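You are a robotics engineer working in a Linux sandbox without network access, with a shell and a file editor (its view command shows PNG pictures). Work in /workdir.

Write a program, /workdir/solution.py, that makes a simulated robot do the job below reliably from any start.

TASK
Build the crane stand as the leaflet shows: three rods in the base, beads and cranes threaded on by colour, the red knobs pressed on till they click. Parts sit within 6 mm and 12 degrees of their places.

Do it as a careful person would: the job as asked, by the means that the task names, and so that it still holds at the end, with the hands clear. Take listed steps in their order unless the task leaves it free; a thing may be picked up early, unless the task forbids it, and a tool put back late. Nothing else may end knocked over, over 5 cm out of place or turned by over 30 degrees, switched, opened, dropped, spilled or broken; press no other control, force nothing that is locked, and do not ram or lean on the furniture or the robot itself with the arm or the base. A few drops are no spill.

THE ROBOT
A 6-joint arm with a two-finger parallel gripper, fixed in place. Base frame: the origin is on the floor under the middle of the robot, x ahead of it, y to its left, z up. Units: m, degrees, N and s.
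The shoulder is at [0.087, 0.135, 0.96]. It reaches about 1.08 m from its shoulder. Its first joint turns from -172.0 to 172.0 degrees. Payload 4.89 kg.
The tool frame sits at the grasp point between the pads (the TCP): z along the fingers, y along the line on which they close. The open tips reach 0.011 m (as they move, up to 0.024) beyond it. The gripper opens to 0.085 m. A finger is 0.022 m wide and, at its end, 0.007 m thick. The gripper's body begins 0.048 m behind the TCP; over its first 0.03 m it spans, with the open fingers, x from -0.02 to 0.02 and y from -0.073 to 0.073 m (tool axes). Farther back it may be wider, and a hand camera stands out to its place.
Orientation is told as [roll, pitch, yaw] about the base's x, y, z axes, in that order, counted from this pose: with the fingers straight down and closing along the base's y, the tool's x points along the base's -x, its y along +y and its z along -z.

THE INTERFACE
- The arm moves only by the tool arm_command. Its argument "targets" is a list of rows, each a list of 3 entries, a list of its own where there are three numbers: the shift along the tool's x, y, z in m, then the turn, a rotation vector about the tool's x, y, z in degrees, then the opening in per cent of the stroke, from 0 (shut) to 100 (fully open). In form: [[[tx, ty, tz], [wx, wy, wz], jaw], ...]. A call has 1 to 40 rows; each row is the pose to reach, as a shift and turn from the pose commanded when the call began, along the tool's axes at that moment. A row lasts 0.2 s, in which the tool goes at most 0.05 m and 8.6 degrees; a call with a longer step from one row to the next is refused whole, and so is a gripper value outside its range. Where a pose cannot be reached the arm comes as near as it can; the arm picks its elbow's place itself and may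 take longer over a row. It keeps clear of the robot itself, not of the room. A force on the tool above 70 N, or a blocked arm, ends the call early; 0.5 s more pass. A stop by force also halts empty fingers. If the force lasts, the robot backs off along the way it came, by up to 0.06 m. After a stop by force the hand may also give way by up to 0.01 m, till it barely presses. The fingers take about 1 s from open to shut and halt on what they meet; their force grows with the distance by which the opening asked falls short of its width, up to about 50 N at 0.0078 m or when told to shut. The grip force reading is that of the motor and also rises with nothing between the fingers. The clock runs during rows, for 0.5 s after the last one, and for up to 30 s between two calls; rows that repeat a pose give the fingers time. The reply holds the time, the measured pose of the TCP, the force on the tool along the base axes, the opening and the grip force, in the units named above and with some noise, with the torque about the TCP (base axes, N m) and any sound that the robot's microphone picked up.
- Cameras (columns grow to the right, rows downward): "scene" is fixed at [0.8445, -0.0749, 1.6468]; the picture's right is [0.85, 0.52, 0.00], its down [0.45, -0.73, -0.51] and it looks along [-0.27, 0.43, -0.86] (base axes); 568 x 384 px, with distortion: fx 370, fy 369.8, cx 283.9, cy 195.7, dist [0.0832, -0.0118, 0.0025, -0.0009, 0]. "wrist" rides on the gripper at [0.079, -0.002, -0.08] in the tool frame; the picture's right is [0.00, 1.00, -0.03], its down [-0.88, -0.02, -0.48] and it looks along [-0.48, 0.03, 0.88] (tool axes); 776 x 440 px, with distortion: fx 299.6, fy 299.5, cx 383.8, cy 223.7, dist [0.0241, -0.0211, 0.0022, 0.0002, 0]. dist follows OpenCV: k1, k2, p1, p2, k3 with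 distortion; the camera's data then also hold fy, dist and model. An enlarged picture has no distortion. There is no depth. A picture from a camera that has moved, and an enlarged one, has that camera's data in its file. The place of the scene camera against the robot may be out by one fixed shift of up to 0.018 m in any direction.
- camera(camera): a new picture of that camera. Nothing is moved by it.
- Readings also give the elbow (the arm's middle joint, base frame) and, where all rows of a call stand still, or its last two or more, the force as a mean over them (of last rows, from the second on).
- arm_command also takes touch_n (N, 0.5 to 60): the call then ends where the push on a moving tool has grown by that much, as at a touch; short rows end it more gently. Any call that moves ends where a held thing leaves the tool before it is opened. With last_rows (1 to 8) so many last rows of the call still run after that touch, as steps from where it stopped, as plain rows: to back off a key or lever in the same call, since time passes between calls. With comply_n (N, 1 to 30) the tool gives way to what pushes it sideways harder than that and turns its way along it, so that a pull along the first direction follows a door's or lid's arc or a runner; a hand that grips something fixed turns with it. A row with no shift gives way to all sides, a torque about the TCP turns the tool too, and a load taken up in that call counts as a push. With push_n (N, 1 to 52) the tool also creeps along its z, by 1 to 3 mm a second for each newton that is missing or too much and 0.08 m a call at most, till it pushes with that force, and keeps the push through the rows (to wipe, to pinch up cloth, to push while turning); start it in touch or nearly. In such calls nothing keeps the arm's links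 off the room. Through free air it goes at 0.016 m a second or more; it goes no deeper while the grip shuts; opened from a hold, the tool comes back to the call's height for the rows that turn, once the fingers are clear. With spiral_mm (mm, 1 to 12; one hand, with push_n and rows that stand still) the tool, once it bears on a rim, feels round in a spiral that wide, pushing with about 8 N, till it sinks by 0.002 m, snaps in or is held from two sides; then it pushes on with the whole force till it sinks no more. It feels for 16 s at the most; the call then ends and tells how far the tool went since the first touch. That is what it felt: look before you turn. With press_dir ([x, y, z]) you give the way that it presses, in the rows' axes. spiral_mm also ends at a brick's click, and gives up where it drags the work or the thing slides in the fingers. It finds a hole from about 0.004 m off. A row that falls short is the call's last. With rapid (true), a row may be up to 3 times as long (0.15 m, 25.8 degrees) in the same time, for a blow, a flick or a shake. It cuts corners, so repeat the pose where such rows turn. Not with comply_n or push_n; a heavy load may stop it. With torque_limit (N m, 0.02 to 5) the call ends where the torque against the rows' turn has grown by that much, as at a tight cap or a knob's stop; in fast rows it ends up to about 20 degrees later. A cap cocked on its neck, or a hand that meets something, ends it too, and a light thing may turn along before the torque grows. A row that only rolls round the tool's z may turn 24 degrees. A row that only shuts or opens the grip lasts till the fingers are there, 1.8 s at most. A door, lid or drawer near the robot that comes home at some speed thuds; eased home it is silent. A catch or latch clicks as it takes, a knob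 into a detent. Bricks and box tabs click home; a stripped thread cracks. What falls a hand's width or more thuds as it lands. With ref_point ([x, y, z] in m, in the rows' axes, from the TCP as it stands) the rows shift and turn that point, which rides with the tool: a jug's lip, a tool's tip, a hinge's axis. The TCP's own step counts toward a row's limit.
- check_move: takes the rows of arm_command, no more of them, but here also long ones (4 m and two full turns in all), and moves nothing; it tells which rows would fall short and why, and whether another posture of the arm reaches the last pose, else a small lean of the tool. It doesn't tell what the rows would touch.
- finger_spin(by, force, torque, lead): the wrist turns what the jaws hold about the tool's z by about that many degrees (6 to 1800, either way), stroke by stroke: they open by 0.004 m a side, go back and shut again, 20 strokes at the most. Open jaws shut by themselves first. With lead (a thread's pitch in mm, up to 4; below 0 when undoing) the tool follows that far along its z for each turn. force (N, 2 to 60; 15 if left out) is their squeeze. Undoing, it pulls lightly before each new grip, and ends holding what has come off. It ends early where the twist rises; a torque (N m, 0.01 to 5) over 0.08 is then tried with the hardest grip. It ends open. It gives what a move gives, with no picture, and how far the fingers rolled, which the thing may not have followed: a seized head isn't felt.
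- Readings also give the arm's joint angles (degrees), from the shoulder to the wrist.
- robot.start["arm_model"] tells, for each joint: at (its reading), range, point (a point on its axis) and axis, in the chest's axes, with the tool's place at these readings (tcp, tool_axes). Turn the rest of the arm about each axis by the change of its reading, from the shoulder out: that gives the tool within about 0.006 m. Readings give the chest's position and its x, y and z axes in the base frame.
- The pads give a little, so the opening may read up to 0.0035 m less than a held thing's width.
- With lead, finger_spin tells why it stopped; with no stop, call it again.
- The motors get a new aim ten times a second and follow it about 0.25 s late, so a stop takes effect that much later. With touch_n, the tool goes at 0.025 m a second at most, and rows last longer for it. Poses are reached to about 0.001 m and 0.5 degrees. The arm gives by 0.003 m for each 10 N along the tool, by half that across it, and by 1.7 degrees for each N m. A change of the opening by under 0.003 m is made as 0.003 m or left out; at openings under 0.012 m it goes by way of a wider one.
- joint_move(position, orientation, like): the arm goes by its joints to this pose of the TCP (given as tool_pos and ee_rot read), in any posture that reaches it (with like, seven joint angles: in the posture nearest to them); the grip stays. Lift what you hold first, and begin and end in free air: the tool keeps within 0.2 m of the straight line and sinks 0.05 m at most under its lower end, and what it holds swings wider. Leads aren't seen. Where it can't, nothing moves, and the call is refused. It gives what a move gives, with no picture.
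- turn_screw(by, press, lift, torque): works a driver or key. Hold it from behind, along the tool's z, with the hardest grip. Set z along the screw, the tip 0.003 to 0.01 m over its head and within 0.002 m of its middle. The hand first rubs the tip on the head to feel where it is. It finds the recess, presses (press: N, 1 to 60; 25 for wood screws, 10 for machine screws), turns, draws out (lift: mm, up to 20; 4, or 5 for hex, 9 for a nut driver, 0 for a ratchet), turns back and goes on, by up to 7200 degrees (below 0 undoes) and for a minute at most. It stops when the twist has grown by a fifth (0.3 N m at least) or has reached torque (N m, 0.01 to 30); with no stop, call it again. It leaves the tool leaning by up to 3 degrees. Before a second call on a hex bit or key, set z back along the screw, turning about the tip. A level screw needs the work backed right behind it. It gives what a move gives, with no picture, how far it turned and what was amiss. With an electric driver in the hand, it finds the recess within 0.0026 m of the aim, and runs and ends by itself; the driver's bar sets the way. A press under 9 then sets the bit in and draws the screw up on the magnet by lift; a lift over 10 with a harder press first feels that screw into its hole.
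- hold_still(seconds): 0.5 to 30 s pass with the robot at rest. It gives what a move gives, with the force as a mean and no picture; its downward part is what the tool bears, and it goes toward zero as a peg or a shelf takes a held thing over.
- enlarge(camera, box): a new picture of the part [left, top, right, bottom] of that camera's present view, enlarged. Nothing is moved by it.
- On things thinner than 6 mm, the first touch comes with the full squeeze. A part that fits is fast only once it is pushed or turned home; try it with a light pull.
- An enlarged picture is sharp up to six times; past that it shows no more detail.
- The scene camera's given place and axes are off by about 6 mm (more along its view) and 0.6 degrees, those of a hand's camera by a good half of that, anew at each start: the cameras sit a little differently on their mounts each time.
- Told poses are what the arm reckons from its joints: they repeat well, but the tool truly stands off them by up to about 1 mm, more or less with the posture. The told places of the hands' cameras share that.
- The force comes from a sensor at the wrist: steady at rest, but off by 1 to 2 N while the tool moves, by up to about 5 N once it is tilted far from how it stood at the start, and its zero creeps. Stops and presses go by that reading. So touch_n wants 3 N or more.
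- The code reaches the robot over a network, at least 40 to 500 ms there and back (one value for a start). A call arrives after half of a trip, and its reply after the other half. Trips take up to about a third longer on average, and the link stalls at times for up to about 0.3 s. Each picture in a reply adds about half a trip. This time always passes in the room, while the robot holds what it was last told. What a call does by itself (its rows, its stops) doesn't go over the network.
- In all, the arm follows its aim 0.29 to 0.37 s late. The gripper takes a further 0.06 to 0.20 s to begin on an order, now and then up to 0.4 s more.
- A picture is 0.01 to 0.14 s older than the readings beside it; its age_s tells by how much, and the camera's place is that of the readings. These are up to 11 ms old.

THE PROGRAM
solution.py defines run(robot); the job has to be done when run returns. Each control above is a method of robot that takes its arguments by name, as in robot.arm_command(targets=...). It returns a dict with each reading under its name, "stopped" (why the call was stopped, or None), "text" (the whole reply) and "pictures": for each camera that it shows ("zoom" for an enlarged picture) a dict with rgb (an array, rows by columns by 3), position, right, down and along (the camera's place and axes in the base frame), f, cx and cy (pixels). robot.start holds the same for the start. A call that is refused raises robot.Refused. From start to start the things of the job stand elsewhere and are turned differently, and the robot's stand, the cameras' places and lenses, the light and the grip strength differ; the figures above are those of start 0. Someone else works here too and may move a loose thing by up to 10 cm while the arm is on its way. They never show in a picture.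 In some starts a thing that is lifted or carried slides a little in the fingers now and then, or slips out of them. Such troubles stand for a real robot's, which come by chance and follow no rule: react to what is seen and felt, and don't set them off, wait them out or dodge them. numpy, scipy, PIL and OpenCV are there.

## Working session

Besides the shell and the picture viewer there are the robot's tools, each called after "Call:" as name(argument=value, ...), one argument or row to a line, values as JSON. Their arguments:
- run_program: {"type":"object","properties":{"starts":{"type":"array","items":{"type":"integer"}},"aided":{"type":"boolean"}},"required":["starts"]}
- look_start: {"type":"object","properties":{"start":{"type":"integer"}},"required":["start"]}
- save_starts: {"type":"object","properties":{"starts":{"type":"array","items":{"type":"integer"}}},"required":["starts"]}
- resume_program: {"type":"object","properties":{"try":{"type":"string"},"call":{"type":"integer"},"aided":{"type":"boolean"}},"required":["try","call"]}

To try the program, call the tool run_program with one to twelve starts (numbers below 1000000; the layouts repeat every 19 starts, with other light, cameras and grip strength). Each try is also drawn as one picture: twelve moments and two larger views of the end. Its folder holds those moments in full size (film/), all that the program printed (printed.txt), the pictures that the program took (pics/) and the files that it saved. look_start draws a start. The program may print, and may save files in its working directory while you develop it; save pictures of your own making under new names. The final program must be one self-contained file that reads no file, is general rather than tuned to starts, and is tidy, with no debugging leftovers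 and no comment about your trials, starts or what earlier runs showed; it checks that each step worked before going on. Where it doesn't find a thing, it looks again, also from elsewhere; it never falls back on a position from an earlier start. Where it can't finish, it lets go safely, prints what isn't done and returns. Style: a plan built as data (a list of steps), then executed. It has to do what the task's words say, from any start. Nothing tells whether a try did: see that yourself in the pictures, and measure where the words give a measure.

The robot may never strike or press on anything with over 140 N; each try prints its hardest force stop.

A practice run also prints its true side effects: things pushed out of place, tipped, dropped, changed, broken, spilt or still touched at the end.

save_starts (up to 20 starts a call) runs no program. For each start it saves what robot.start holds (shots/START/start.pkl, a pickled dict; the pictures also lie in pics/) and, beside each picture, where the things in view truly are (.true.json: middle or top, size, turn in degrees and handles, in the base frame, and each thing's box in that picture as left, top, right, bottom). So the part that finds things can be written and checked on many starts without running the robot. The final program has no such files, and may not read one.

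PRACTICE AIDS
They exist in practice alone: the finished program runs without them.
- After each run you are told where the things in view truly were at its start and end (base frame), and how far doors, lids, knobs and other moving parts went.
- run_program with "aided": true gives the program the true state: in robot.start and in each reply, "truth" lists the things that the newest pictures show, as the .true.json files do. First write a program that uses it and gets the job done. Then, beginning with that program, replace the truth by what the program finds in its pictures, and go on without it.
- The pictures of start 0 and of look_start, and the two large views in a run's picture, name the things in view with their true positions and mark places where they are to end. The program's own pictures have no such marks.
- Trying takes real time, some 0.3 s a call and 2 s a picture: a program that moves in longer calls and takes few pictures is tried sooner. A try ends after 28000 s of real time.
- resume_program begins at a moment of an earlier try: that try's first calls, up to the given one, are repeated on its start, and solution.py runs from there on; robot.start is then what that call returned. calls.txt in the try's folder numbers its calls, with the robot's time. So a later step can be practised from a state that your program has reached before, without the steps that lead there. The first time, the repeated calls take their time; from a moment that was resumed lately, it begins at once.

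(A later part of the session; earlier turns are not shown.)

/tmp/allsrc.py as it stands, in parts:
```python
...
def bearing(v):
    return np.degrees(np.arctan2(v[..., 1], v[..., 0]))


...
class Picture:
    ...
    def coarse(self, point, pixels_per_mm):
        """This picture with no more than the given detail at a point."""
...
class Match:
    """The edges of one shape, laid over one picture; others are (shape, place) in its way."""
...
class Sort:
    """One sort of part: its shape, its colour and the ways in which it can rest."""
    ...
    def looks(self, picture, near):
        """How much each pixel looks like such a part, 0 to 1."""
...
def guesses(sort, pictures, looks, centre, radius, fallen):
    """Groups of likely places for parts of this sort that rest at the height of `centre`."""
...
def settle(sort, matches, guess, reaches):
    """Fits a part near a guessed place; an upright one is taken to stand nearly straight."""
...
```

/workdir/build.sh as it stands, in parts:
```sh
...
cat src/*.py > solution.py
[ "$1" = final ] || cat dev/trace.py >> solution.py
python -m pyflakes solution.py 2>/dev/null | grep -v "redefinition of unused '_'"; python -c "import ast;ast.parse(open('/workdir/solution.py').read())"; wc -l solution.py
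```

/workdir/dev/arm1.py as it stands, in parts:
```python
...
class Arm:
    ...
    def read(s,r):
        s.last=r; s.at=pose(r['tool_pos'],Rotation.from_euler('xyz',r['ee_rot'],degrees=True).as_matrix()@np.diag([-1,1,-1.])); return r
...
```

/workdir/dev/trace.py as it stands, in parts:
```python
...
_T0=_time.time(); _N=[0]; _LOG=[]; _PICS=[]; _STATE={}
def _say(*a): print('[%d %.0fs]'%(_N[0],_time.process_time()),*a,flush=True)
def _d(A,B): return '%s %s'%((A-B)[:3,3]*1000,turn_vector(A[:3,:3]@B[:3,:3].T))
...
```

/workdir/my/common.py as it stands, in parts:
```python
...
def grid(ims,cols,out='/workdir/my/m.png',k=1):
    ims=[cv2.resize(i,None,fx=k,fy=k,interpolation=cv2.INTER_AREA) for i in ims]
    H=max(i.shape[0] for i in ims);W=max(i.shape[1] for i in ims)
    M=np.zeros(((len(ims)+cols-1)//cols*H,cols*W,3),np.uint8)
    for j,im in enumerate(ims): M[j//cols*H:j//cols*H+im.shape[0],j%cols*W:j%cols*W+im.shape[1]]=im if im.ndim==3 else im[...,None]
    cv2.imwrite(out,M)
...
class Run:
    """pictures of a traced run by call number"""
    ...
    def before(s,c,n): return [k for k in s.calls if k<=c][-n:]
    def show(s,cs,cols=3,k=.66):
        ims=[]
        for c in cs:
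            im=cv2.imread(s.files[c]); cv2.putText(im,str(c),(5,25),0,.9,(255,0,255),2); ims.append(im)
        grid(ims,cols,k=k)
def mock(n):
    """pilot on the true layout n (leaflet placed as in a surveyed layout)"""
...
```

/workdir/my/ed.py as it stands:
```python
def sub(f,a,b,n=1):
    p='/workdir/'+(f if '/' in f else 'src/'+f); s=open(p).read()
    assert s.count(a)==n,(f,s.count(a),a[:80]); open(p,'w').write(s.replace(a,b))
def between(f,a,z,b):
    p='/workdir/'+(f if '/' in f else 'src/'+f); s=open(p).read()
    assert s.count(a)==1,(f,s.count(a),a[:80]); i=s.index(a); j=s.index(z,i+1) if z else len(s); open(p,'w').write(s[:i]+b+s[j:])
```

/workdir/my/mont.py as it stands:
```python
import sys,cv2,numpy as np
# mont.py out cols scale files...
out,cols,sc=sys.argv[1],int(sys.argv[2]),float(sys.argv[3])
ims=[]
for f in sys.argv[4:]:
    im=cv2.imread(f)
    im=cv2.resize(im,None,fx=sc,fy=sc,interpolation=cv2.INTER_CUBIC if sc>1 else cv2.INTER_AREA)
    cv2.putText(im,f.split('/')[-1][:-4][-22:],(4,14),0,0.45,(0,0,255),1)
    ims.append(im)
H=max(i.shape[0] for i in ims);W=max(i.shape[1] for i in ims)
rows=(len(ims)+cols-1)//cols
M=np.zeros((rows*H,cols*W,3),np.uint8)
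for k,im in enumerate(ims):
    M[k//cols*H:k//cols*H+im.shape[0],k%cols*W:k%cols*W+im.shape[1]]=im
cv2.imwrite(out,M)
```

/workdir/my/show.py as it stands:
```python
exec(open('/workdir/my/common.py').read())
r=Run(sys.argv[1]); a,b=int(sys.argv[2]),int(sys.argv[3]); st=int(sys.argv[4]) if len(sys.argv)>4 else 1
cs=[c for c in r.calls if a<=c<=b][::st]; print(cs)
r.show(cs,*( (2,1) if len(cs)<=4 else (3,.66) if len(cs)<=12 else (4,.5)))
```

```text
truly, at the start (base frame, m): slate crane base middle [0.553, 0.466, 0.748], turned -20.0 degrees; brass rod middle [0.769, 0.326, 0.815], turned -83.0 degrees; white paper bead middle [0.765, 0.117, 0.755], turned -55.0 degrees; small red crane middle [0.35, 0.788, 0.766], turned 40.0 degrees; white paper bead middle [0.735, 0.342, 0.755], turned -130.0 degrees; small green crane middle [0.196, 0.656, 0.766], turned 40.0 degrees; brass rod middle [0.827, 0.328, 0.815], turned 100.0 degrees; white paper bead middle [0.705, 0.206, 0.755], turned -79.0 degrees; small yellow crane middle [0.35, 0.631, 0.766], turned 40.0 degrees; white paper bead middle [0.657, 0.211, 0.755], turned -59.0 degrees; small orange crane middle [0.273, 0.565, 0.766], turned 40.0 degrees; brass rod middle [0.865, 0.28, 0.815], turned -14.0 degrees; white paper bead middle [0.613, 0.142, 0.755], turned -135.0 degrees; small purple crane middle [0.427, 0.697, 0.766], turned 40.0 degrees; white paper bead middle [0.844, 0.189, 0.755], turned -111.0 degrees; small blue crane middle [0.273, 0.722, 0.766], turned 40.0 degrees
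truly, at the end (base frame, m): slate crane base middle [0.553, 0.466, 0.748], turned -20.0 degrees; white paper bead middle [0.443, 0.506, 0.832], turned -23.0 degrees; small red crane middle [0.442, 0.507, 0.812], turned -20.0 degrees; white paper bead middle [0.663, 0.424, 0.774], turned -119.0 degrees; small green crane middle [0.442, 0.507, 0.869], turned -20.0 degrees; white paper bead middle [0.663, 0.424, 0.832], turned -20.0 degrees; small yellow crane middle [0.553, 0.466, 0.812], turned -20.0 degrees; white paper bead middle [0.554, 0.466, 0.832], turned -39.0 degrees; small orange crane middle [0.553, 0.466, 0.869], turned -21.0 degrees; white paper bead middle [0.443, 0.506, 0.774], turned -87.0 degrees; small purple crane middle [0.662, 0.425, 0.812], turned -21.0 degrees; white paper bead middle [0.553, 0.465, 0.774], turned -65.0 degrees; small blue crane middle [0.662, 0.425, 0.869], turned -20.0 degrees; red end knob middle [0.663, 0.424, 0.89], turned -133.0 degrees; red end knob middle [0.553, 0.466, 0.889], turned 161.0 degrees; red end knob middle [0.443, 0.507, 0.889], turned 59.0 degrees
 True 0.86/0.86 [-0.92 -0.41 -0.  ] [0. 0. 0.]
[379 78s] STEP press the knob (left)
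[387 78s]     !  snap [-0.1  0.4 14.4] [443.8 507.  922.7]
[389 78s] STEP put the knob (middle)
[394 79s]   measure knob score 0.94/0.93 at [783.51 229.38 739.95] lean 0.0 yaw 0.0 moved [ 0.05  0.82 -0.99]
[394 79s]   take cost 0 tilt 0 open 27.8 q [  7.  50.  75. 124.  90.   7.]
[398 79s]   taken gap 17.70 width 17.77 offcentre 0.00
[402 79s]   inplace orange crane True 0.77/0.74 [ 0.27 -0.12  0.69] [-0.28 -0.1  -0.09]
[402 79s]     shape score 0.51/0.45 at [553.88 465.62 887.91] lean 0.1 yaw 0.0 moved [ 0.05  0.42 -0.1 ]
[403 80s]   load kept knob 0.62 [-0.15  0.01  0.01] [-0.01 -0.53  0.  ] | 0.69 [-0.84  0.    0.99] [ 0.   -2.46 -0.  ]
[405 80s]   lower True (0, 0) drop 0.0 vs seat [ 0.22 -0.17 -1.23] F [ 0.3 -0.7  0.3] q [ 32.  30.  86. 116.  90.   2.]
[409 80s]   inplace knob True 0.80/0.80 [-1.62 -0.22 -0.  ] [0. 0. 0.]
[409 80s] STEP press the knob (middle)
[415 80s]     !  snap [-0.2  0.   7.2] [553.3 465.4 923. ]
[419 80s] STEP put the knob (right)
[424 80s]   measure knob score 0.93/0.92 at [764.79 164.98 740.43] lean 0.0 yaw -0.0 moved [ 0.13  0.79 -0.75]
[424 80s]   take cost 3 tilt 0 open 27.8 q [  3.  46.  83. 128.  90. -42.]
[428 80s]   taken gap 18.00 width 17.77 offcentre 0.00
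[432 81s]   inplace blue crane True 0.76/0.75 [-0.65  0.01  0.36] [-0.15 -0.05 -0.11]
[432 81s]     shape score 0.78/0.71 at [663.26 424.52 887.5 ] lean 0.2 yaw 0.0 moved [ 0.38  0.05 -0.23]
[433 81s]   load kept knob 0.61 [-0.39  0.   -0.01] [ 0.   -1.23 -0.  ] | 0.62 [-0.34  0.   -0.05] [ 0.   -0.68 -0.  ]
[435 81s]   lower True (0, 0) drop 0.0 vs seat [ 0.   -0.04 -1.11] F [0.5 0.2 1.5] q [ 25.  38.  72. 109.  90.  -5.]
[436 81s]     !  snap [0.8 0.  0.4] [663.8 424.8 912.7]
[439 81s]   inplace knob True 0.87/0.87 [-0.57 -0.36 -0.  ] [0. 0. 0.]
[439 81s] STEP press the knob (right)
[448 81s] STEP straighten the cranes
[456 82s]   inplace green crane True 0.77/0.76 [-0.25  0.5   1.  ] [0.48 0.14 0.13]
[456 82s]   inplace red crane True 0.78/0.77 [-0.14  0.76  0.27] [ 0.46  0.14 -0.08]
[456 83s]   inplace orange crane True 0.74/0.74 [0.7  0.23 1.02] [ 0.38  0.05 -0.07]
[456 84s]   inplace yellow crane True 0.78/0.76 [ 0.25 -0.37  0.87] [ 0.31  0.01 -0.05]
[456 84s]   inplace blue crane True 0.74/0.73 [-0.97 -0.01  1.26] [ 0.34 -0.24 -0.02]
[456 85s]   inplace purple crane True 0.72/0.69 [-0.97 -0.77  0.35] [ 0.19 -0.12  0.05]
The crane stand is built.
[456 85s] END real 1118 s None

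start 18: the program ran to its end; ended at 547 s after 235 calls; force stops 0; side effects: none; picture: runs/014_start18/film.png
truly, at the start (base frame, m): slate crane base middle [0.691, 0.451, 0.754], turned -88.0 degrees; brass rod middle [0.921, 0.334, 0.818], turned -56.0 degrees; white paper bead middle [0.752, 0.241, 0.753], turned 99.0 degrees; small red crane middle [0.513, 0.79, 0.772], turned 49.0 degrees; white paper bead middle [0.839, 0.321, 0.753], turned 157.0 degrees; small blue crane middle [0.449, 0.718, 0.772], turned 49.0 degrees; brass rod middle [0.955, 0.307, 0.818], turned 47.0 degrees; white paper bead middle [0.856, 0.194, 0.761], turned 94.0 degrees; small yellow crane middle [0.535, 0.644, 0.772], turned 49.0 degrees; white paper bead middle [0.844, 0.226, 0.761], turned 46.0 degrees; small orange crane middle [0.471, 0.571, 0.772], turned 49.0 degrees; brass rod middle [1.006, 0.219, 0.818], turned 173.0 degrees; white paper bead middle [0.75, 0.164, 0.761], turned -38.0 degrees; small green crane middle [0.318, 0.693, 0.766], turned 165.0 degrees; white paper bead middle [0.807, 0.136, 0.761], turned 87.0 degrees; small purple crane middle [0.598, 0.716, 0.772], turned 49.0 degrees
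truly, at the end (base frame, m): slate crane base middle [0.691, 0.451, 0.754], turned -88.0 degrees; brass rod middle [0.687, 0.562, 0.818], turned -41.0 degrees; white paper bead middle [0.752, 0.241, 0.753], turned 99.0 degrees; small red crane middle [0.513, 0.79, 0.772], turned 49.0 degrees; white paper bead middle [0.839, 0.321, 0.753], turned 157.0 degrees; small blue crane middle [0.449, 0.718, 0.772], turned 49.0 degrees; brass rod middle [0.691, 0.451, 0.818], turned 62.0 degrees; white paper bead middle [0.856, 0.194, 0.761], turned 94.0 degrees; small yellow crane middle [0.535, 0.644, 0.772], turned 49.0 degrees; white paper bead middle [0.844, 0.226, 0.761], turned 46.0 degrees; small orange crane middle [0.471, 0.571, 0.772], turned 49.0 degrees; brass rod middle [0.695, 0.34, 0.818], turned -177.0 degrees; white paper bead middle [0.687, 0.562, 0.78], turned -6.0 degrees; small green crane middle [0.318, 0.693, 0.766], turned 165.0 degrees; white paper bead middle [0.807, 0.136, 0.761], turned 87.0 degrees; small purple crane middle [0.598, 0.716, 0.772], turned 49.0 degrees
 red1 ora1 yel1 gre1* blu1 pur1
[150 67s] register [0.69 0.45 0.77] rod0 bea4 kno3* rin3 peg6 red1 ora1 yel1 gre1* blu1 pur1
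[156 74s] register [0.87 0.29 0.75] rod0 bea5 kno3 rin3 peg6 red1 ora1 yel1 gre1* blu1 pur1
put the bead (middle): it is not where it was seen
[161 76s]   measure bead None moved None
[168 82s] register [0.84 0.32 0.75] rod0 bea4 kno3* rin3 peg6 red1 ora1 yel1 gre1* blu1 pur1
[168 86s] register [0.69 0.45 0.77] rod0 bea4 kno3* rin3 peg6 red1 ora1 yel1 gre1* blu1 pur1
[174 93s] register [0.87 0.29 0.75] rod0 bea5 kno3 rin3 peg6 red1 ora1 yel1 gre1* blu1 pur1
put the bead (middle): it is not where it was seen
[179 94s]   measure bead None moved None
[186 100s] register [0.84 0.32 0.75] rod0 bea4 kno3* rin3 peg6 red1 ora1 yel1 gre1* blu1 pur1
[186 104s] register [0.69 0.45 0.77] rod0 bea4 kno3* rin3 peg6 red1 ora1 yel1 gre1* blu1 pur1
[192 110s] register [0.87 0.29 0.75] rod0 bea5 kno3 rin3 peg6 red1 ora1 yel1 gre1* blu1 pur1
put the bead (middle): it is not where it was seen
[197 111s]   measure bead None moved None
[204 118s] register [0.84 0.32 0.75] rod0 bea4 kno3 rin3 peg6 red1 ora1 yel1 gre1* blu1 pur1
[204 122s] register [0.69 0.45 0.77] rod0 bea4 kno3 rin3 peg6 red1 ora1 yel1 gre1* blu1 pur1
[210 128s] register [0.87 0.29 0.75] rod0 bea5 kno3 rin3 peg6 red1 ora1 yel1 gre1* blu1 pur1
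put the bead (middle): it is not where it was seen
[215 129s]   measure bead None moved None
[222 136s] register [0.84 0.32 0.75] rod0 bea5 kno3* rin3 peg6 red1 ora1 yel1 gre1* blu1 pur1
[222 139s] register [0.69 0.45 0.77] rod0 bea5 kno3* rin3 peg6 red1 ora1 yel1 gre1* blu1 pur1
put the bead (middle): it is not where it was seen
[227 140s]   measure bead None moved None
[234 148s] register [0.84 0.32 0.75] rod0 bea5 kno3* rin3 peg6 red1 ora1 yel1 gre1* blu1 pur1
[234 151s] register [0.69 0.45 0.77] rod0 bea5 kno3* rin3 peg6 red1 ora1 yel1 gre1* blu1 pur1
put the bead (middle): it is not where it was seen
Stopped: gave up on: put the bead (middle). Not done: put the bead (middle); put the bead (right); put the red crane (left); put the yellow crane (middle); put the green crane (right); put the bead (left); put the bead (middle); put the bead (right); straighten the cranes; put the blue crane (left); put the orange crane (middle); put the purple crane (right); put the knob (left); press the knob (left); put the knob (middle); press the knob (middle); put the knob (right); press the knob (right); straighten the cranes.
[235 151s] END real 661 s 546.4

start 23: the program ran to its end; ended at 759 s after 441 calls; force stops 0; side effects: none; picture: runs/014_start23/film.png
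truly, at the start (base frame, m): slate crane base middle [0.24, 0.646, 0.764], turned 54.0 degrees; brass rod middle [0.524, 0.763, 0.83], turned -84.0 degrees; white paper bead middle [0.461, 0.561, 0.77], turned 24.0 degrees; small red crane middle [-0.087, 0.769, 0.782], turned 85.0 degrees; white paper bead middle [0.488, 0.674, 0.77], turned -41.0 degrees; small purple crane middle [0.03, 0.758, 0.782], turned 85.0 degrees; brass rod middle [0.578, 0.743, 0.83], turned -144.0 degrees; white paper bead middle [0.571, 0.596, 0.77], turned -154.0 degrees; small yellow crane middle [0.02, 0.659, 0.782], turned 85.0 degrees; white paper bead middle [0.544, 0.603, 0.77], turned 81.0 degrees; small blue crane middle [-0.096, 0.67, 0.782], turned 85.0 degrees; brass rod middle [0.63, 0.706, 0.83], turned -90.0 degrees; white paper bead middle [0.519, 0.536, 0.77], turned -148.0 degrees; small green crane middle [-0.192, 0.529, 0.775], turned 122.0 degrees; white paper bead middle [0.646, 0.59, 0.77], turned -26.0 degrees; small orange crane middle [0.011, 0.56, 0.782], turned 85.0 degrees
truly, at the end (base frame, m): slate crane base middle [0.24, 0.646, 0.764], turned 54.0 degrees; white paper bead middle [0.173, 0.553, 0.79], turned 31.0 degrees; small red crane middle [0.174, 0.553, 0.827], turned 54.0 degrees; white paper bead middle [0.241, 0.646, 0.79], turned -23.0 degrees; small purple crane middle [0.173, 0.553, 0.883], turned 54.0 degrees; white paper bead middle [0.24, 0.646, 0.847], turned -141.0 degrees; small yellow crane middle [0.24, 0.646, 0.827], turned 55.0 degrees; white paper bead middle [0.173, 0.553, 0.847], turned 141.0 degrees; small blue crane middle [0.24, 0.646, 0.883], turned 54.0 degrees; white paper bead middle [0.308, 0.74, 0.79], turned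 -138.0 degrees; small green crane middle [0.307, 0.739, 0.827], turned 55.0 degrees; white paper bead middle [0.308, 0.74, 0.847], turned -10.0 degrees; small orange crane middle [0.308, 0.74, 0.883], turned 54.0 degrees; red end knob middle [0.173, 0.553, 0.903], turned 162.0 degrees; red end knob middle [0.308, 0.74, 0.903], turned 75.0 degrees; red end knob middle [0.24, 0.646, 0.903], turned -56.0 degrees
b True 0.80/0.80 [-0.76 -0.26 -0.  ] [0. 0. 0.]
[364 62s] STEP press the knob (left)
[371 62s]     !  snap [ 0.4  0.7 13.5] [174.4 553.  936.9]
[373 62s] STEP put the knob (middle)
[378 62s]   measure knob score 0.83/0.82 at [675.53 557.1  757.06] lean 0.0 yaw -0.0 moved [ 0.79  0.63 -1.21]
[378 62s]   take cost 0 tilt 0 open 27.4 q [ 33.  58.  56. 113.  90.   3.]
[382 62s]   taken gap 17.30 width 17.44 offcentre -0.00
[386 63s]   inplace blue crane True 0.75/0.74 [-0.11  0.1   0.75] [ 0.25 -0.31  0.06]
[386 63s]     shape score 0.72/0.64 at [240.68 646.05 902.37] lean 0.3 yaw -0.0 moved [ 0.02 -0.14 -0.34]
[387 63s]   load kept knob 0.59 [-0.23  0.    0.  ] [-0.   -0.75 -0.  ] | 0.69 [-0.45  0.01  0.34] [-0.01 -2.48  0.  ]
[389 63s]   lower True (0, 0) drop 0.0 vs seat [ 0.    0.25 -1.51] F [0.2 0.7 0.1] q [ 63.  29.  86. 114.  90.   3.]
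[393 63s]   inplace knob True 0.80/0.80 [-0.76 -0.14 -0.  ] [0. 0. 0.]
[393 63s] STEP press the knob (middle)
[401 63s]     !  snap [ 0.6  0.6 15.5] [240.7 645.9 936.9]
[403 63s] STEP put the knob (right)
[408 63s]   measure knob score 0.86/0.84 at [601.9  524.48 756.47] lean 0.0 yaw 0.0 moved [ 0.71  0.52 -2.  ]
[408 64s]   take cost 0 tilt 0 open 27.4 q [ 34.  48.  76. 123.  90.   4.]
[412 64s]   taken gap 17.60 width 17.44 offcentre 0.00
[416 64s]   inplace orange crane True 0.75/0.73 [0.56 0.28 0.66] [ 0.48 -0.62  0.14]
[416 64s]     shape score 0.76/0.75 at [308.22 739.98 901.15] lean 0.2 yaw 0.0 moved [-0.12 -0.01 -0.83]
[417 64s]   load kept knob 0.68 [-0.7   0.01 -0.01] [-0.01 -2.38  0.  ] | 0.77 [-0.58  0.   -0.11] [-0.01 -1.35  0.  ]
[419 64s]   lower True (0, 0) drop 0.0 vs seat [ 0.35  0.46 -0.84] F [0.7 0.4 0.9] q [ 62.  45.  58. 100.  90.   1.]
[423 64s]   inplace knob True 0.74/0.74 [-0.83 -0.57 -0.  ] [0. 0. 0.]
[423 64s] STEP press the knob (right)
[431 64s]     !  snap [ 0.2  0.7 16.5] [308.3 740.  936.7]
[433 64s] STEP straighten the cranes
[441 65s]   inplace purple crane True 0.78/0.77 [ 0.04 -0.54  1.02] [ 0.    0.39 -0.12]
[441 66s]   inplace red crane True 0.79/0.79 [ 0.38 -0.3   0.35] [ 0.05  0.37 -0.1 ]
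[441 66s]   inplace blue crane True 0.75/0.75 [-0.67 -0.48  0.59] [ 0.05  0.46 -0.13]
[441 67s]   inplace yellow crane True 0.81/0.80 [-0.67 -1.28  0.39] [ 0.02  0.27 -0.09]
[441 67s]   inplace orange crane True 0.74/0.72 [-0.48 -1.39  0.98] [0.02 0.17 0.03]
[441 68s]   inplace green crane True 0.77/0.76 [-1.04 -2.04  0.34] [0.06 0.23 0.05]
The crane stand is built.
[441 68s] END real 1006 s None

start 26: the program ran to its end; ended at 905 s after 409 calls; force stops 0; side effects: none; picture: runs/014_start26/film.png
truly, at the start (base frame, m): slate crane base middle [0.521, 0.347, 0.748], turned -135.0 degrees; brass rod middle [0.839, 0.204, 0.814], turned 60.0 degrees; white paper bead middle [0.672, 0.143, 0.747], turned 89.0 degrees; small red crane middle [0.455, 0.74, 0.758], turned -179.0 degrees; white paper bead middle [0.746, -0.037, 0.755], turned 53.0 degrees; small blue crane middle [0.325, 0.581, 0.766], turned 45.0 degrees; brass rod middle [0.852, 0.174, 0.814], turned -116.0 degrees; white paper bead middle [0.757, 0.038, 0.755], turned 176.0 degrees; small yellow crane middle [0.406, 0.498, 0.766], turned 45.0 degrees; white paper bead middle [0.812, 0.127, 0.755], turned -26.0 degrees; small orange crane middle [0.336, 0.429, 0.766], turned 45.0 degrees; brass rod middle [0.904, 0.172, 0.814], turned -45.0 degrees; white paper bead middle [0.89, 0.06, 0.755], turned 9.0 degrees; small purple crane middle [0.477, 0.568, 0.766], turned 45.0 degrees; white paper bead middle [0.887, 0.097, 0.755], turned 21.0 degrees; small green crane middle [0.255, 0.512, 0.766], turned 45.0 degrees
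truly, at the end (base frame, m): slate crane base middle [0.521, 0.347, 0.748], turned -135.0 degrees; brass rod middle [0.522, 0.347, 0.814], turned 90.0 degrees; small blue crane middle [0.325, 0.581, 0.766], turned 45.0 degrees; brass rod middle [0.602, 0.428, 0.814], turned -85.0 degrees; white paper bead middle [0.522, 0.347, 0.774], turned -133.0 degrees; small yellow crane middle [0.521, 0.347, 0.811], turned 45.0 degrees; white paper bead middle [0.603, 0.427, 0.774], turned 35.0 degrees; small orange crane middle [0.336, 0.429, 0.766], turned 45.0 degrees; small purple crane middle [0.602, 0.428, 0.811], turned 45.0 degrees; white paper bead middle [0.522, 0.348, 0.83], turned 20.0 degrees; small green crane middle [0.255, 0.512, 0.766], turned 45.0 degrees; red end knob middle [0.697, 0.012, 0.753], turned -99.0 degrees; red end knob middle [0.788, 0.195, 0.753], turned 169.0 degrees; red end knob middle [0.83, -0.011, 0.753], turned 43.0 degrees; crane stand leaflet middle [0.811, 0.555, 0.867], turned -35.0 degrees; bead board middle [0.828, 0.081, 0.746], turned -32.0 degrees
-0.4  0.5] q [ 23.  23. 108. 131.  90.  -7.]
[317 102s]   inplace bead True 0.75/0.75 [0.12 0.67 0.  ] [0. 0. 0.]
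[317 102s] STEP put the bead (right)
[324 111s] register [0.52 0.39 0.74] rod0 bea0 kno3 rin3 peg9 red0 ora1 yel0 gre1 blu1 pur0
[324 116s] register [0.52 0.35 0.76] rod0 bea0 kno3 rin3 peg9 red0 ora1 yel0 gre1 blu1 pur0
[330 123s] register [0.56 0.37 0.74] rod0 bea0 kno3 rin3 peg9 red0 ora1 yel0 gre1 blu1 pur0
[330 130s] register [0.52 0.35 0.76] rod0 bea0 kno3 rin3 peg9 red0 ora1 yel0 gre1 blu1 pur0
[336 141s] register [0.4  0.52 0.74] rod0 bea0 kno3 rin3 peg11 red0 ora1 yel0 gre1 blu1 pur0
[342 151s] register [0.65 0.18 0.74] rod0 bea0 kno3 rin3 peg11 red0 ora1 yel0 gre1 blu1 pur0
[348 157s] register [0.75 0.52 0.74] rod0 bea0 kno3 rin3 peg11 red0 ora1 yel0 gre1 blu1 pur0
[354 163s] register [0.58 0.69 0.74] rod0 bea0 kno3 rin3 peg11 red0 ora1 yel0 gre1 blu1 pur0
[360 172s] register [0.86 0.31 0.74] rod0 bea1* kno3 rin3 peg11 red0 ora1 yel0 gre1 blu1 pur0
[366 180s] register [0.94 0.37 0.74] rod0 bea1* kno3 rin3 peg11 red0 ora1 yel0 gre1 blu1 pur0
put the bead (right): the hand cannot get at it
[372 188s] register [0.94 0.37 0.74] rod0 bea1* kno3 rin3 peg11 red0 ora1 yel0 gre1 blu1 pur0
put the bead (right): the hand cannot get at it
[378 196s] register [0.94 0.37 0.74] rod0 bea1* kno3 rin3 peg11 red0 ora1 yel0 gre1 blu1 pur0
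put the bead (right): the hand cannot get at it
[384 204s] register [0.94 0.37 0.74] rod0 bea1* kno3 rin3 peg11 red0 ora1 yel0 gre1 blu1 pur0
put the bead (right): the hand cannot get at it
[390 212s] register [0.94 0.37 0.74] rod0 bea1* kno3 rin3 peg11 red0 ora1 yel0 gre1 blu1 pur0
put the bead (right): the hand cannot get at it
[396 220s] register [0.94 0.37 0.74] rod0 bea1* kno3 rin3 peg11 red0 ora1 yel0 gre1 blu1 pur0
put the bead (right): the hand cannot get at it
[402 228s] register [0.94 0.37 0.74] rod0 bea1* kno3 rin3 peg11 red0 ora1 yel0 gre1 blu1 pur0
put the bead (right): the hand cannot get at it
[408 235s] register [0.94 0.37 0.74] rod0 bea1* kno3 rin3 peg11 red0 ora1 yel0 gre1 blu1 pur0
put the bead (right): the hand cannot get at it
Stopped: gave up on: put the bead (right). Not done: put the bead (right); straighten the cranes; put the blue crane (left); put the orange crane (middle); put the green crane (right); put the knob (left); press the knob (left); put the knob (middle); press the knob (middle); put the knob (right); press the knob (right); straighten the cranes.
[409 235s] END real 1087 s 905.0

start 35: the program ran to its end; ended at 668 s after 304 calls; force stops 0; side effects: none; picture: runs/014_start35/film.png
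truly, at the start (base frame, m): slate crane base middle [0.596, 0.529, 0.748], turned 49.0 degrees; brass rod middle [0.896, 0.333, 0.811], turned 0.0 degrees; white paper bead middle [0.727, 0.208, 0.755], turned 152.0 degrees; small red crane middle [0.562, 0.838, 0.758], turned 124.0 degrees; white paper bead middle [0.815, 0.359, 0.747], turned 95.0 degrees; small green crane middle [0.254, 0.701, 0.758], turned 146.0 degrees; brass rod middle [0.924, 0.323, 0.811], turned 54.0 degrees; white paper bead middle [0.773, 0.177, 0.755], turned -88.0 degrees; small yellow crane middle [0.473, 0.635, 0.765], turned 51.0 degrees; white paper bead middle [0.9, 0.249, 0.755], turned -155.0 degrees; small orange crane middle [0.413, 0.561, 0.765], turned 51.0 degrees; brass rod middle [0.984, 0.255, 0.811], turned -159.0 degrees; white paper bead middle [0.843, 0.128, 0.755], turned -88.0 degrees; small purple crane middle [0.532, 0.709, 0.765], turned 51.0 degrees; white paper bead middle [0.9, 0.147, 0.755], turned -22.0 degrees; small blue crane middle [0.324, 0.763, 0.76], turned -78.0 degrees
truly, at the end (base frame, m): slate crane base middle [0.596, 0.529, 0.748], turned 49.0 degrees; white paper bead middle [0.524, 0.447, 0.828], turned -172.0 degrees; small red crane middle [0.524, 0.447, 0.808], turned 49.0 degrees; white paper bead middle [0.815, 0.359, 0.747], turned 95.0 degrees; small green crane middle [0.254, 0.701, 0.758], turned 146.0 degrees; brass rod middle [0.596, 0.529, 0.811], turned 70.0 degrees; small yellow crane middle [0.596, 0.53, 0.808], turned 49.0 degrees; white paper bead middle [0.596, 0.529, 0.828], turned -110.0 degrees; small orange crane middle [0.413, 0.561, 0.765], turned 51.0 degrees; brass rod middle [0.668, 0.612, 0.811],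 turned -130.0 degrees; small purple crane middle [0.668, 0.612, 0.808], turned 50.0 degrees; small blue crane middle [0.324, 0.763, 0.76], turned -78.0 degrees; red end knob middle [0.788, 0.274, 0.752], turned -113.0 degrees; red end knob middle [0.801, 0.226, 0.752], turned 72.0 degrees; red end knob middle [0.839, 0.184, 0.752], turned 84.0 degrees; crane board middle [0.429, 0.67, 0.744], turned -39.0 degrees
01] [ 0.01 -0.13 -0.  ] | 0.71 [-0.45  0.02  0.69] [ 0.01 -0.51 -0.  ]
[230 43s]   lower True (0, 0) drop 0.0 vs seat [0.54 0.36 1.37] F [ 0.2 -0.1  3. ] q [ 32.  31.  96. 127.  90.   2.]
[234 43s]   inplace bead True 0.77/0.77 [0.54 0.4  0.  ] [0. 0. 0.]
[234 43s] STEP put the bead (middle)
[239 44s]   measure bead score 0.80/0.77 at [900.95 248.95 740.97] lean 0.0 yaw -0.0 moved [ 0.34  0.81 -2.38]
[239 44s]   take cost 4 tilt 0 open 24.7 q [  8.  67.  40. 106.  90.  23.]
[243 44s]   taken gap 14.80 width 14.70 offcentre 0.00
[247 44s]     shape score 0.85/0.83 at [596.35 529.95 878.04] lean 0.2 yaw 0.0 moved [ 0.3  -0.01 -1.04]
[248 44s]   load kept bead 0.72 [-0.21  0.02 -0.02] [-0.01 -0.6   0.  ] | 0.73 [-0.17  0.02 -0.12] [-0.02 -0.34  0.  ]
[250 44s]   lower True (0, 0) drop 0.0 vs seat [-0.24 -0.14  1.03] F [-0.1 -0.1  0.4] q [ 34.  44.  73. 116.  90.   5.]
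[254 44s]   inplace bead True 0.83/0.83 [-0.1  -0.13  0.  ] [0. 0. 0.]
[254 44s] STEP put the bead (right)
[261 52s] register [0.28 0.68 0.74] rod0 bea1* kno3 rin3 peg10 red0 ora1 yel0 gre1 blu1* pur0
put the bead (right): the hand cannot get at it
[267 59s] register [0.36 0.76 0.74] rod0 bea1* kno3 rin3 peg11 red0 ora1 yel0 gre1 blu1* pur0
put the bead (right): the hand cannot get at it
[273 67s] register [0.36 0.76 0.74] rod0 bea1* kno3 rin3 peg11 red0 ora1 yel0 gre1 blu1* pur0
put the bead (right): the hand cannot get at it
[279 74s] register [0.36 0.76 0.74] rod0 bea1* kno3 rin3 peg11 red0 ora1 yel0 gre1 blu1* pur0
put the bead (right): the hand cannot get at it
[285 81s] register [0.36 0.76 0.74] rod0 bea1* kno3 rin3 peg11 red0 ora1 yel0 gre1 blu1* pur0
put the bead (right): the hand cannot get at it
[291 88s] register [0.36 0.76 0.74] rod0 bea1* kno3 rin3 peg11 red0 ora1 yel0 gre1 blu1* pur0
put the bead (right): the hand cannot get at it
[297 96s] register [0.36 0.76 0.74] rod0 bea1* kno3 rin3 peg11 red0 ora1 yel0 gre1 blu1* pur0
put the bead (right): the hand cannot get at it
[303 103s] register [0.36 0.76 0.74] rod0 bea1* kno3 rin3 peg11 red0 ora1 yel0 gre1 blu1* pur0
put the bead (right): the hand cannot get at it
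Stopped: gave up on: put the bead (right). Not done: put the bead (right); straighten the cranes; put the green crane (left); put the orange crane (middle); put the blue crane (right); put the knob (left); press the knob (left); put the knob (middle); press the knob (middle); put the knob (right); press the knob (right); straighten the cranes.
[304 103s] END real 771 s 667.9
```

```bash
cd /workdir && cp -r src /tmp/src_v2 && python - <<'E'
exec(open('/workdir/my/ed.py').read())
sub('dev/trace.py',"def _say(*a): print('[%d %.0fs]'%(_N[0],_time.process_time()),*a,flush=True)",
'''import builtins as _b
_F=[]
def _say(*a):
    if not _F: _F.append(open('trace.txt','w'))
    _b.print('[%d %.0fs]'%(_N[0],_time.process_time()),*a,flush=True,file=_F[0])
def print(t):
    _say('>>',t)
    if t.startswith(('The','Stopped','Trace')): _b.print(t[-400:] if t.startswith('Trace') else t[:110])''')
E
for d in runs/014_*; do cp $d/printed.txt $d/trace.txt; done; cp runs/012_start0/printed.txt runs/012_start0/trace.txt
for d in runs/014_*; do echo "== $d"; grep -v "^\[" $d/trace.txt | cut -c1-70 | uniq -c | head -8; grep -h "lower False\|load NONE\|load SLID\|inplace.*False\|! st" $d/trace.txt | cut -c1-150 | head -6; done
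```

```text
== runs/014_start1
      2 put the knob (left): it slipped out of the fingers
      1 The crane stand is built.
[42 25s]     ! stopped in row 15: the force on the tool changed by as much as was ask None [0.2 0.1 0.5] [498.2 469.7 877.6]
[242 49s]   load SLID bead 0.32 [-1.1   0.02 -0.04] [-0.04 -3.31  0.  ] | 0.77 [-0.29  0.04 -1.09] [-0.02 -0.75  0.  ]
[263 50s]   load SLID bead 0.58 [0.08 0.02 0.01] [-0.03  0.19 -0.  ] | 0.76 [-0.45  0.03  0.79] [-0.02 -0.89  0.  ]
[347 60s]     ! stopped in row 12: the held thing left the tool; the commanded pose is thud [ 0.6  0.5 -0.2] [841.8 184.7 910.5]
[364 65s]     ! stopped in row 16: the held thing left the tool; the commanded pose is thud [ 0.9 -0.2  0.1] [630.8 256.7 939. ]
== runs/014_start10
      1 The crane stand is built.
[84 26s]     ! stopped in row 15: the force on the tool changed by as much as was ask None [-0.4 -0.4  1.2] [659.2 393.2 872.4]
[313 51s]   load SLID blue crane 0.44 [ 2.36  0.02 -0.08] [-0.03  4.79 -0.03] | 0.66 [-0.06  0.05  0.87] [-0.05 -0.8   0.09]
== runs/014_start11
      1 The crane stand is built.
[219 58s]   load SLID blue crane 0.45 [ 0.96 -0.01 -0.  ] [0.01 1.93 0.08] | 0.62 [ 0.25 -0.    0.14] [ 0.02 -0.56  0.04]
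[279 63s]   load SLID bead 0.57 [-0.7   0.01  0.37] [-0.  -2.6  0. ] | 0.76 [ 0.08  0.01 -0.84] [-0.01  0.01  0.01]
[318 68s]   load NONE purple crane 0.37 [-0.72 -0.07  0.4 ] [ 4.71 -1.6   8.19] | 0.48 [-1.06 -0.08  0.33] [ 4.61 -1.99  8.02]
[358 74s]   load SLID green crane 0.38 [ 1.   -0.01 -0.01] [0.02 2.03 0.14] | 0.58 [0.15 0.02 0.19] [-0.03 -0.92  0.11]
[408 77s]   load SLID knob 0.59 [-0.11  0.    0.01] [ 0.01 -0.41 -0.  ] | 0.78 [-0.67  0.    0.92] [ 0.01 -1.77 -0.  ]
== runs/014_start15
      1 The crane stand is built.
[42 21s]     ! stopped in row 15: the force on the tool changed by as much as was ask None [-0.9  0.2  0.8] [716.2 438.2 873.9]
[63 23s]     ! stopped in row 15: the force on the tool changed by as much as was ask None [-0.2  0.3  0.5] [630.4 365.2 873.3]
[94 25s]     ! stopped in row 15: the force on the tool changed by as much as was ask None [-0.1  0.6  1.3] [543.9 291.9 873.5]
[172 34s]   load SLID red crane 0.52 [ 0.76  0.08 -0.  ] [-0.12  1.49  0.02] | 0.66 [ 0.45 -0.01 -0.02] [ 0.03 -0.08 -0.01]
[213 43s]   load SLID orange crane 0.55 [ 0.17 -0.    0.01] [ 0.01  0.29 -0.19] | 0.74 [ 0.51  0.01 -0.87] [-0.01 -0.26  0.13]
[393 56s]   load SLID knob 0.59 [-0.12 -0.    0.01] [ 0.   -0.43  0.  ] | 0.71 [0.34 0.   0.22] [ 0.    0.37 -0.  ]
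== runs/014_start17
      1 put the bead (middle): it slipped out of the fingers
      1 The crane stand is built.
[123 39s]     ! stopped in row 4: the held thing left the tool; the commanded pose is  None [0.8 0.  0.1] [734.8 342.  789.7]
[144 49s]   load SLID bead 0.46 [ 0.4  -0.01  0.01] [ 0.01  1.15 -0.  ] | 0.69 [-0.08 -0.01  0.88] [ 0.03  0.16 -0.  ]
[313 71s]   load SLID green crane 0.61 [-0.51 -0.01 -0.  ] [ 0.01 -1.03 -0.09] | 0.75 [ 0.71  0.03 -0.99] [-0.08  0.51 -0.12]
== runs/014_start18
      8 put the bead (middle): it is not where it was seen
      1 Stopped: gave up on: put the bead (middle). Not done: put the bead (mi
[63 24s]     ! stopped in row 15: the force on the tool changed by as much as was ask None [0.1 0.2 1.3] [688.3 449.9 877.7]
== runs/014_start23
      1 put the green crane (right): the fingers met something
      1 The crane stand is built.
[84 25s]     ! stopped in row 15: the force on the tool changed by as much as was ask None [ 0.9 -0.2  0.5] [307.  738.5 894.4]
[195 45s]     ! stopped in row 12: the force on the tool changed by as much as was ask None [0.8 0.9 1.2] [-193.8  523.5  801.8]
[210 49s]   load SLID green crane 0.50 [0.28 0.05 0.01] [-0.08  0.52 -0.16] | 0.69 [ 0.27  0.02 -0.1 ] [ 0.   -0.32 -0.03]
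== runs/014_start26
      1 put the bead (left): it is not where it was seen
      1 put the bead (left): the fingers met something
      1 put the bead (left): it is not where it was seen
      8 put the bead (right): the hand cannot get at it
      1 Stopped: gave up on: put the bead (right). Not done: put the bead (rig
[60 44s]     ! stopped in row 15: the force on the tool changed by as much as was ask None [ 0.  -0.7  0.3] [441.7 266.9 876.5]
[102 47s]     ! stopped in row 15: the force on the tool changed by as much as was ask None [-0.6 -1.   0.8] [602.8 427.4 875.6]
[135 68s]     ! stopped in row 5: the force on the tool changed by as much as was aske None [-0.1  0.2 -0.9] [855.1 -90.4 767.9]
== runs/014_start3
      3 put the bead (middle): it is not where it was seen
      5 put the red crane (left): it is not where it was seen
      8 put the bead (right): the hand cannot get at it
      1 Stopped: gave up on: put the bead (right). Not done: put the bead (rig
[69 32s]     ! stopped in row 15: the force on the tool changed by as much as was ask None [-0.1  0.7  0.8] [596.2 499.9 874.6]
[90 34s]     ! stopped in row 15: the force on the tool changed by as much as was ask None [-0.4 -0.1  1.4] [679.7 424.2 873.9]
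== runs/014_start35
      8 put the bead (right): the hand cannot get at it
      1 Stopped: gave up on: put the bead (right). Not done: put the bead (rig
[188 39s]   load SLID yellow crane 0.45 [ 1.57 -0.01 -0.02] [ 0.01  3.16 -0.52] | 0.60 [0.52 0.04 0.93] [-0.04  0.58 -0.36]
== runs/014_start5
      1 The crane stand is built.
[366 68s]   load SLID knob 0.49 [-0.7   0.02 -0.02] [-0.03 -2.3   0.  ] | 0.61 [-0.55  0.02 -0.13] [-0.02 -1.12  0.  ]
== runs/014_start8
      1 The crane stand is built.
[102 26s]   load SLID bead 0.40 [-0.58 -0.    0.  ] [-0.   -1.86  0.  ] | 0.77 [-0.2  -0.    0.89] [ 0.02 -0.39 -0.  ]
[331 51s]   load SLID purple crane 0.43 [ 0.47 -0.08  0.01] [ 0.11  0.92 -0.7 ] | 0.57 [-0.06 -0.02  0.24] [ 0.06 -1.24 -0.41]
[351 52s]   load SLID knob 0.59 [-0.18  0.01  0.  ] [-0.   -0.66 -0.  ] | 0.71 [-0.84  0.    0.84] [ 0.  -2.1 -0. ]
```

```bash
cd /workdir; grep -h "register\|measure.*None\|measure bead" runs/014_start3/trace.txt | cut -c1-130 | head -16; echo; grep -h "register\|measure bead" runs/014_start18/trace.txt | cut -c1-130 | head -8; ls runs/014_start18 | grep "m_bead" | head -4;  ls runs/014_start3 | grep "m_bead\|m_red" | tr '\n' ' '
```

```text
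[19 12s] register [0.6  0.5  0.74] rod0 bea5 kno3 rin3 peg0 red1 ora1 yel1 gre1 blu1 pur1
[25 21s] register [0.84 0.24 0.74] rod3 bea5 kno3 rin3 peg4 red1 ora1 yel1 gre1 blu1 pur1
[31 29s] register [0.9  0.16 0.74] rod3 bea6 kno3 rin3 peg6 red1 ora1 yel1 gre1 blu1 pur1
[99 35s]   measure bead score 0.87/0.86 at [890.16 153.98 741.05] lean 0.0 yaw 0.0 moved [ 0.13  0.21 -2.67]
[119 37s]   measure bead None moved None
[126 43s] register [0.76 0.35 0.74] rod0 bea5 kno3 rin3 peg6 red1 ora1 yel1 gre1 blu1 pur1
[131 45s]   measure bead None moved None
[138 52s] register [0.76 0.35 0.74] rod0 bea5 kno3 rin3 peg6 red1 ora1 yel1 gre1 blu1 pur1
[143 53s]   measure bead None moved None
[150 60s] register [0.76 0.35 0.74] rod0 bea5 kno3 rin3 peg6 red1 ora1 yel1 gre1 blu1 pur1
[155 61s]   measure bead score 0.85/0.84 at [760.57 349.79 733.43] lean 0.0 yaw 0.0 moved [-0.24  0.7  -2.33]
[175 63s]   measure bead score 0.90/0.89 at [732.61 285.06 741.19] lean 0.0 yaw 0.0 moved [-0.03 -0.14 -2.29]
[195 65s]   measure red crane None moved None
[202 74s] register [0.4  0.8  0.74] rod0 bea3 kno3 rin3 peg6 red1 ora1 yel1 gre1 blu1 pur1
[207 76s]   measure red crane None moved None
[214 84s] register [0.4  0.8  0.74] rod0 bea3* kno3 rin3 peg7 red1 ora1 yel1 gre1 blu1 pur1

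[19 12s] register [0.69 0.45 0.75] rod0 bea5 kno3 rin3 peg0 red1 ora1 yel1 gre1* blu1 pur1
[25 20s] register [0.87 0.2  0.75] rod3 bea6* kno3 rin3 peg6 red1 ora1 yel1 gre1* blu1 pur1
[93 27s]   measure bead score 0.85/0.84 at [750.22 163.97 748.12] lean 0.0 yaw -0.0 moved [ 0.41  0.22 -1.89]
[113 29s]   measure bead None moved None
[120 36s] register [0.75 0.24 0.75] rod0 bea5 kno3 rin3 peg6 red1 ora1 yel1 gre1* blu1 pur1
[125 37s]   measure bead None moved None
[132 44s] register [0.84 0.32 0.75] rod0 bea4 kno3* rin3 peg6 red1 ora1 yel1 gre1* blu1 pur1
[132 48s] register [0.69 0.45 0.77] rod0 bea4 kno3* rin3 peg6 red1 ora1 yel1 gre1* blu1 pur1
ov_093_m_bead.jpg
ov_113_m_bead.jpg
ov_125_m_bead.jpg
ov_143_m_bead.jpg
ov_099_m_bead.jpg ov_119_m_bead.jpg ov_131_m_bead.jpg ov_143_m_bead.jpg ov_155_m_bead.jpg ov_175_m_bead.jpg ov_195_m_red_crane.jpg ov_207_m_red_crane.jpg ov_219_m_red_crane.jpg ov_231_m_red_crane.jpg ov_243_m_red_crane.jpg ov_255_m_red_crane.jpg ov_315_m_bead.jpg ov_335_m_bead.jpg 
```

```bash
cd /workdir && python my/mont.py my/m.png 1 0.8 runs/014_start3/ov_119_m_bead.jpg runs/014_start18/ov_113_m_bead.jpg runs/014_start3/ov_195_m_red_crane.jpg && echo ok
```

```text
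ok
```

View /workdir/my/m.png

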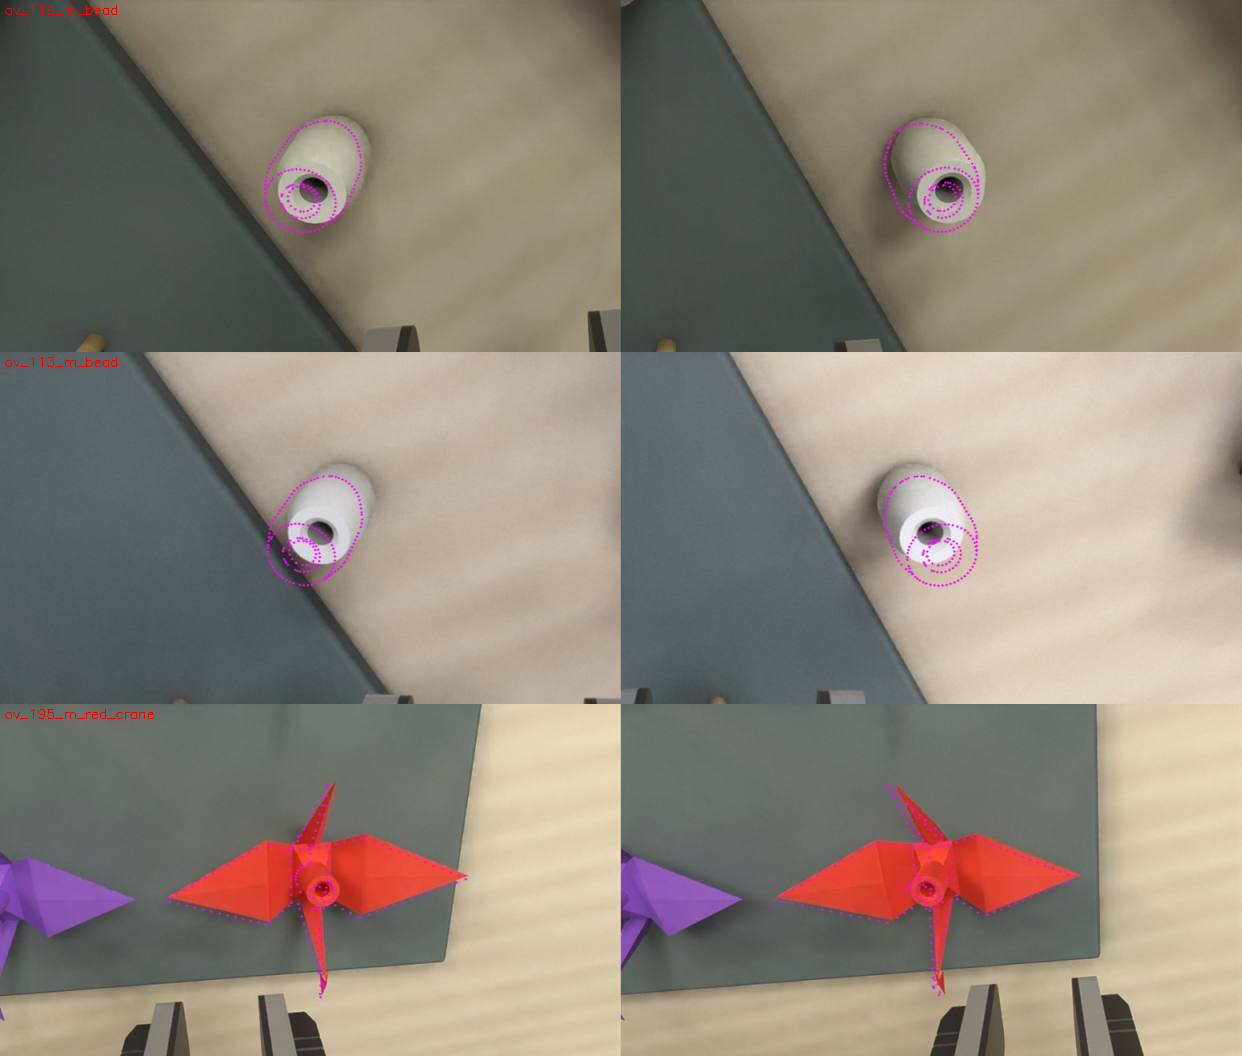

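```bash
cd /workdir && cat > my/t2.py <<'E'
exec(open('/workdir/my/common.py').read())
ims=[]
for run,c,sort,p in (('014_start3',119,Sort('bead',1.01),(.7605,.3498,.7355)),('014_start18',113,Sort('bead',.995),(.752,.241,.743)),('014_start3',195,Sort('crane',1.01,'red'),(.395,.801,.743))):
    r=Run(run); P=[q.coarse(np.array(p),1.3) for q in r(*r.before(c,2))]; looks=[sort.looks(q,np.array(p)) for q in P]
    M=[Match(sort.shape,q,sort.hue) for q in P]; print(run,c,r.cast)
    for g in guesses(sort,P,looks,np.array(p),.03,False):
        print('  ',[(((x[:3,3]-p)*1000).round().tolist(),round(bearing(x[:3,0])),round(float(settle(sort,M,x,(6,4,3,2)).score),2)) for x in g])
    ims+=[cv2.resize(x,(388,220)) for x in (P[0].rgb[:,:,::-1],(looks[0]*255).astype(np.uint8),(looks[1]*255).astype(np.uint8))]
grid(ims,3)
E
python my/t2.py
```

```text
014_start3 119 [1.04 1.02 0.94]
   [([3.0, -1.0, -0.0], 0, 0.38)]
   [([17.0, -9.0, -0.0], 0, 0.24)]
   [([-1.0, -30.0, -0.0], 0, 0.11)]
   [([30.0, -1.0, -0.0], 0, 0.23)]
   [([-12.0, -0.0, -0.0], 0, 0.16)]
014_start18 113 [1.01 0.99 1.  ]
   [([3.0, -1.0, -0.0], 0, 0.46)]
   [([-8.0, -30.0, -0.0], 0, 0.13)]
   [([5.0, -16.0, -0.0], 0, 0.32)]
   [([18.0, -5.0, -0.0], 0, 0.21)]
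   [([-12.0, -0.0, -0.0], 0, 0.2)]
014_start3 195 [1.04 1.02 0.94]
   [([18.0, -22.0, -0.0], 130, 0.17), ([18.0, -22.0, -0.0], -50, 0.15), ([16.0, -31.0, 4.0], 170, 0.07), ([17.0, -31.0, 4.0], 180, 0.12), ([25.0, -16.0, 4.0], 130, 0.14), ([12.0, -15.0, 4.0], -140, 0.11)]
   [([-14.0, 18.0, -0.0], 40, 0.11), ([-10.0, 21.0, -0.0], -110, 0.09), ([-15.0, 23.0, 4.0], 90, 0.13), ([-5.0, 21.0, 4.0], -70, 0.15), ([-6.0, 23.0, 4.0], 120, 0.1), ([-15.0, 23.0, 4.0], -100, 0.11)]
   [([-2.0, -2.0, -0.0], 40, 0.81), ([-2.0, -2.0, -0.0], -140, 0.73), ([-12.0, 5.0, 4.0], 40, 0.41), ([2.0, -10.0, 4.0], -150, 0.58), ([2.0, -11.0, 4.0], 20, 0.82), ([-6.0, -10.0, 4.0], -30, 0.17)]
   [([22.0, 3.0, -0.0], 80, 0.11), ([22.0, 1.0, -0.0], -100, 0.1), ([13.0, 3.0, 4.0], 90, 0.13), ([30.0, 1.0, 4.0], -120, 0.13), ([31.0, 7.0, 4.0], 70, 0.13), ([14.0, -3.0, 4.0], -60, 0.11)]
```

Call:
save_starts(
  starts=[26,35],
)

```text
shots/26: start.pkl, pics/000_scene.true.json, pics/000_wrist.true.json
shots/35: start.pkl, pics/000_scene.true.json, pics/000_wrist.true.json
```

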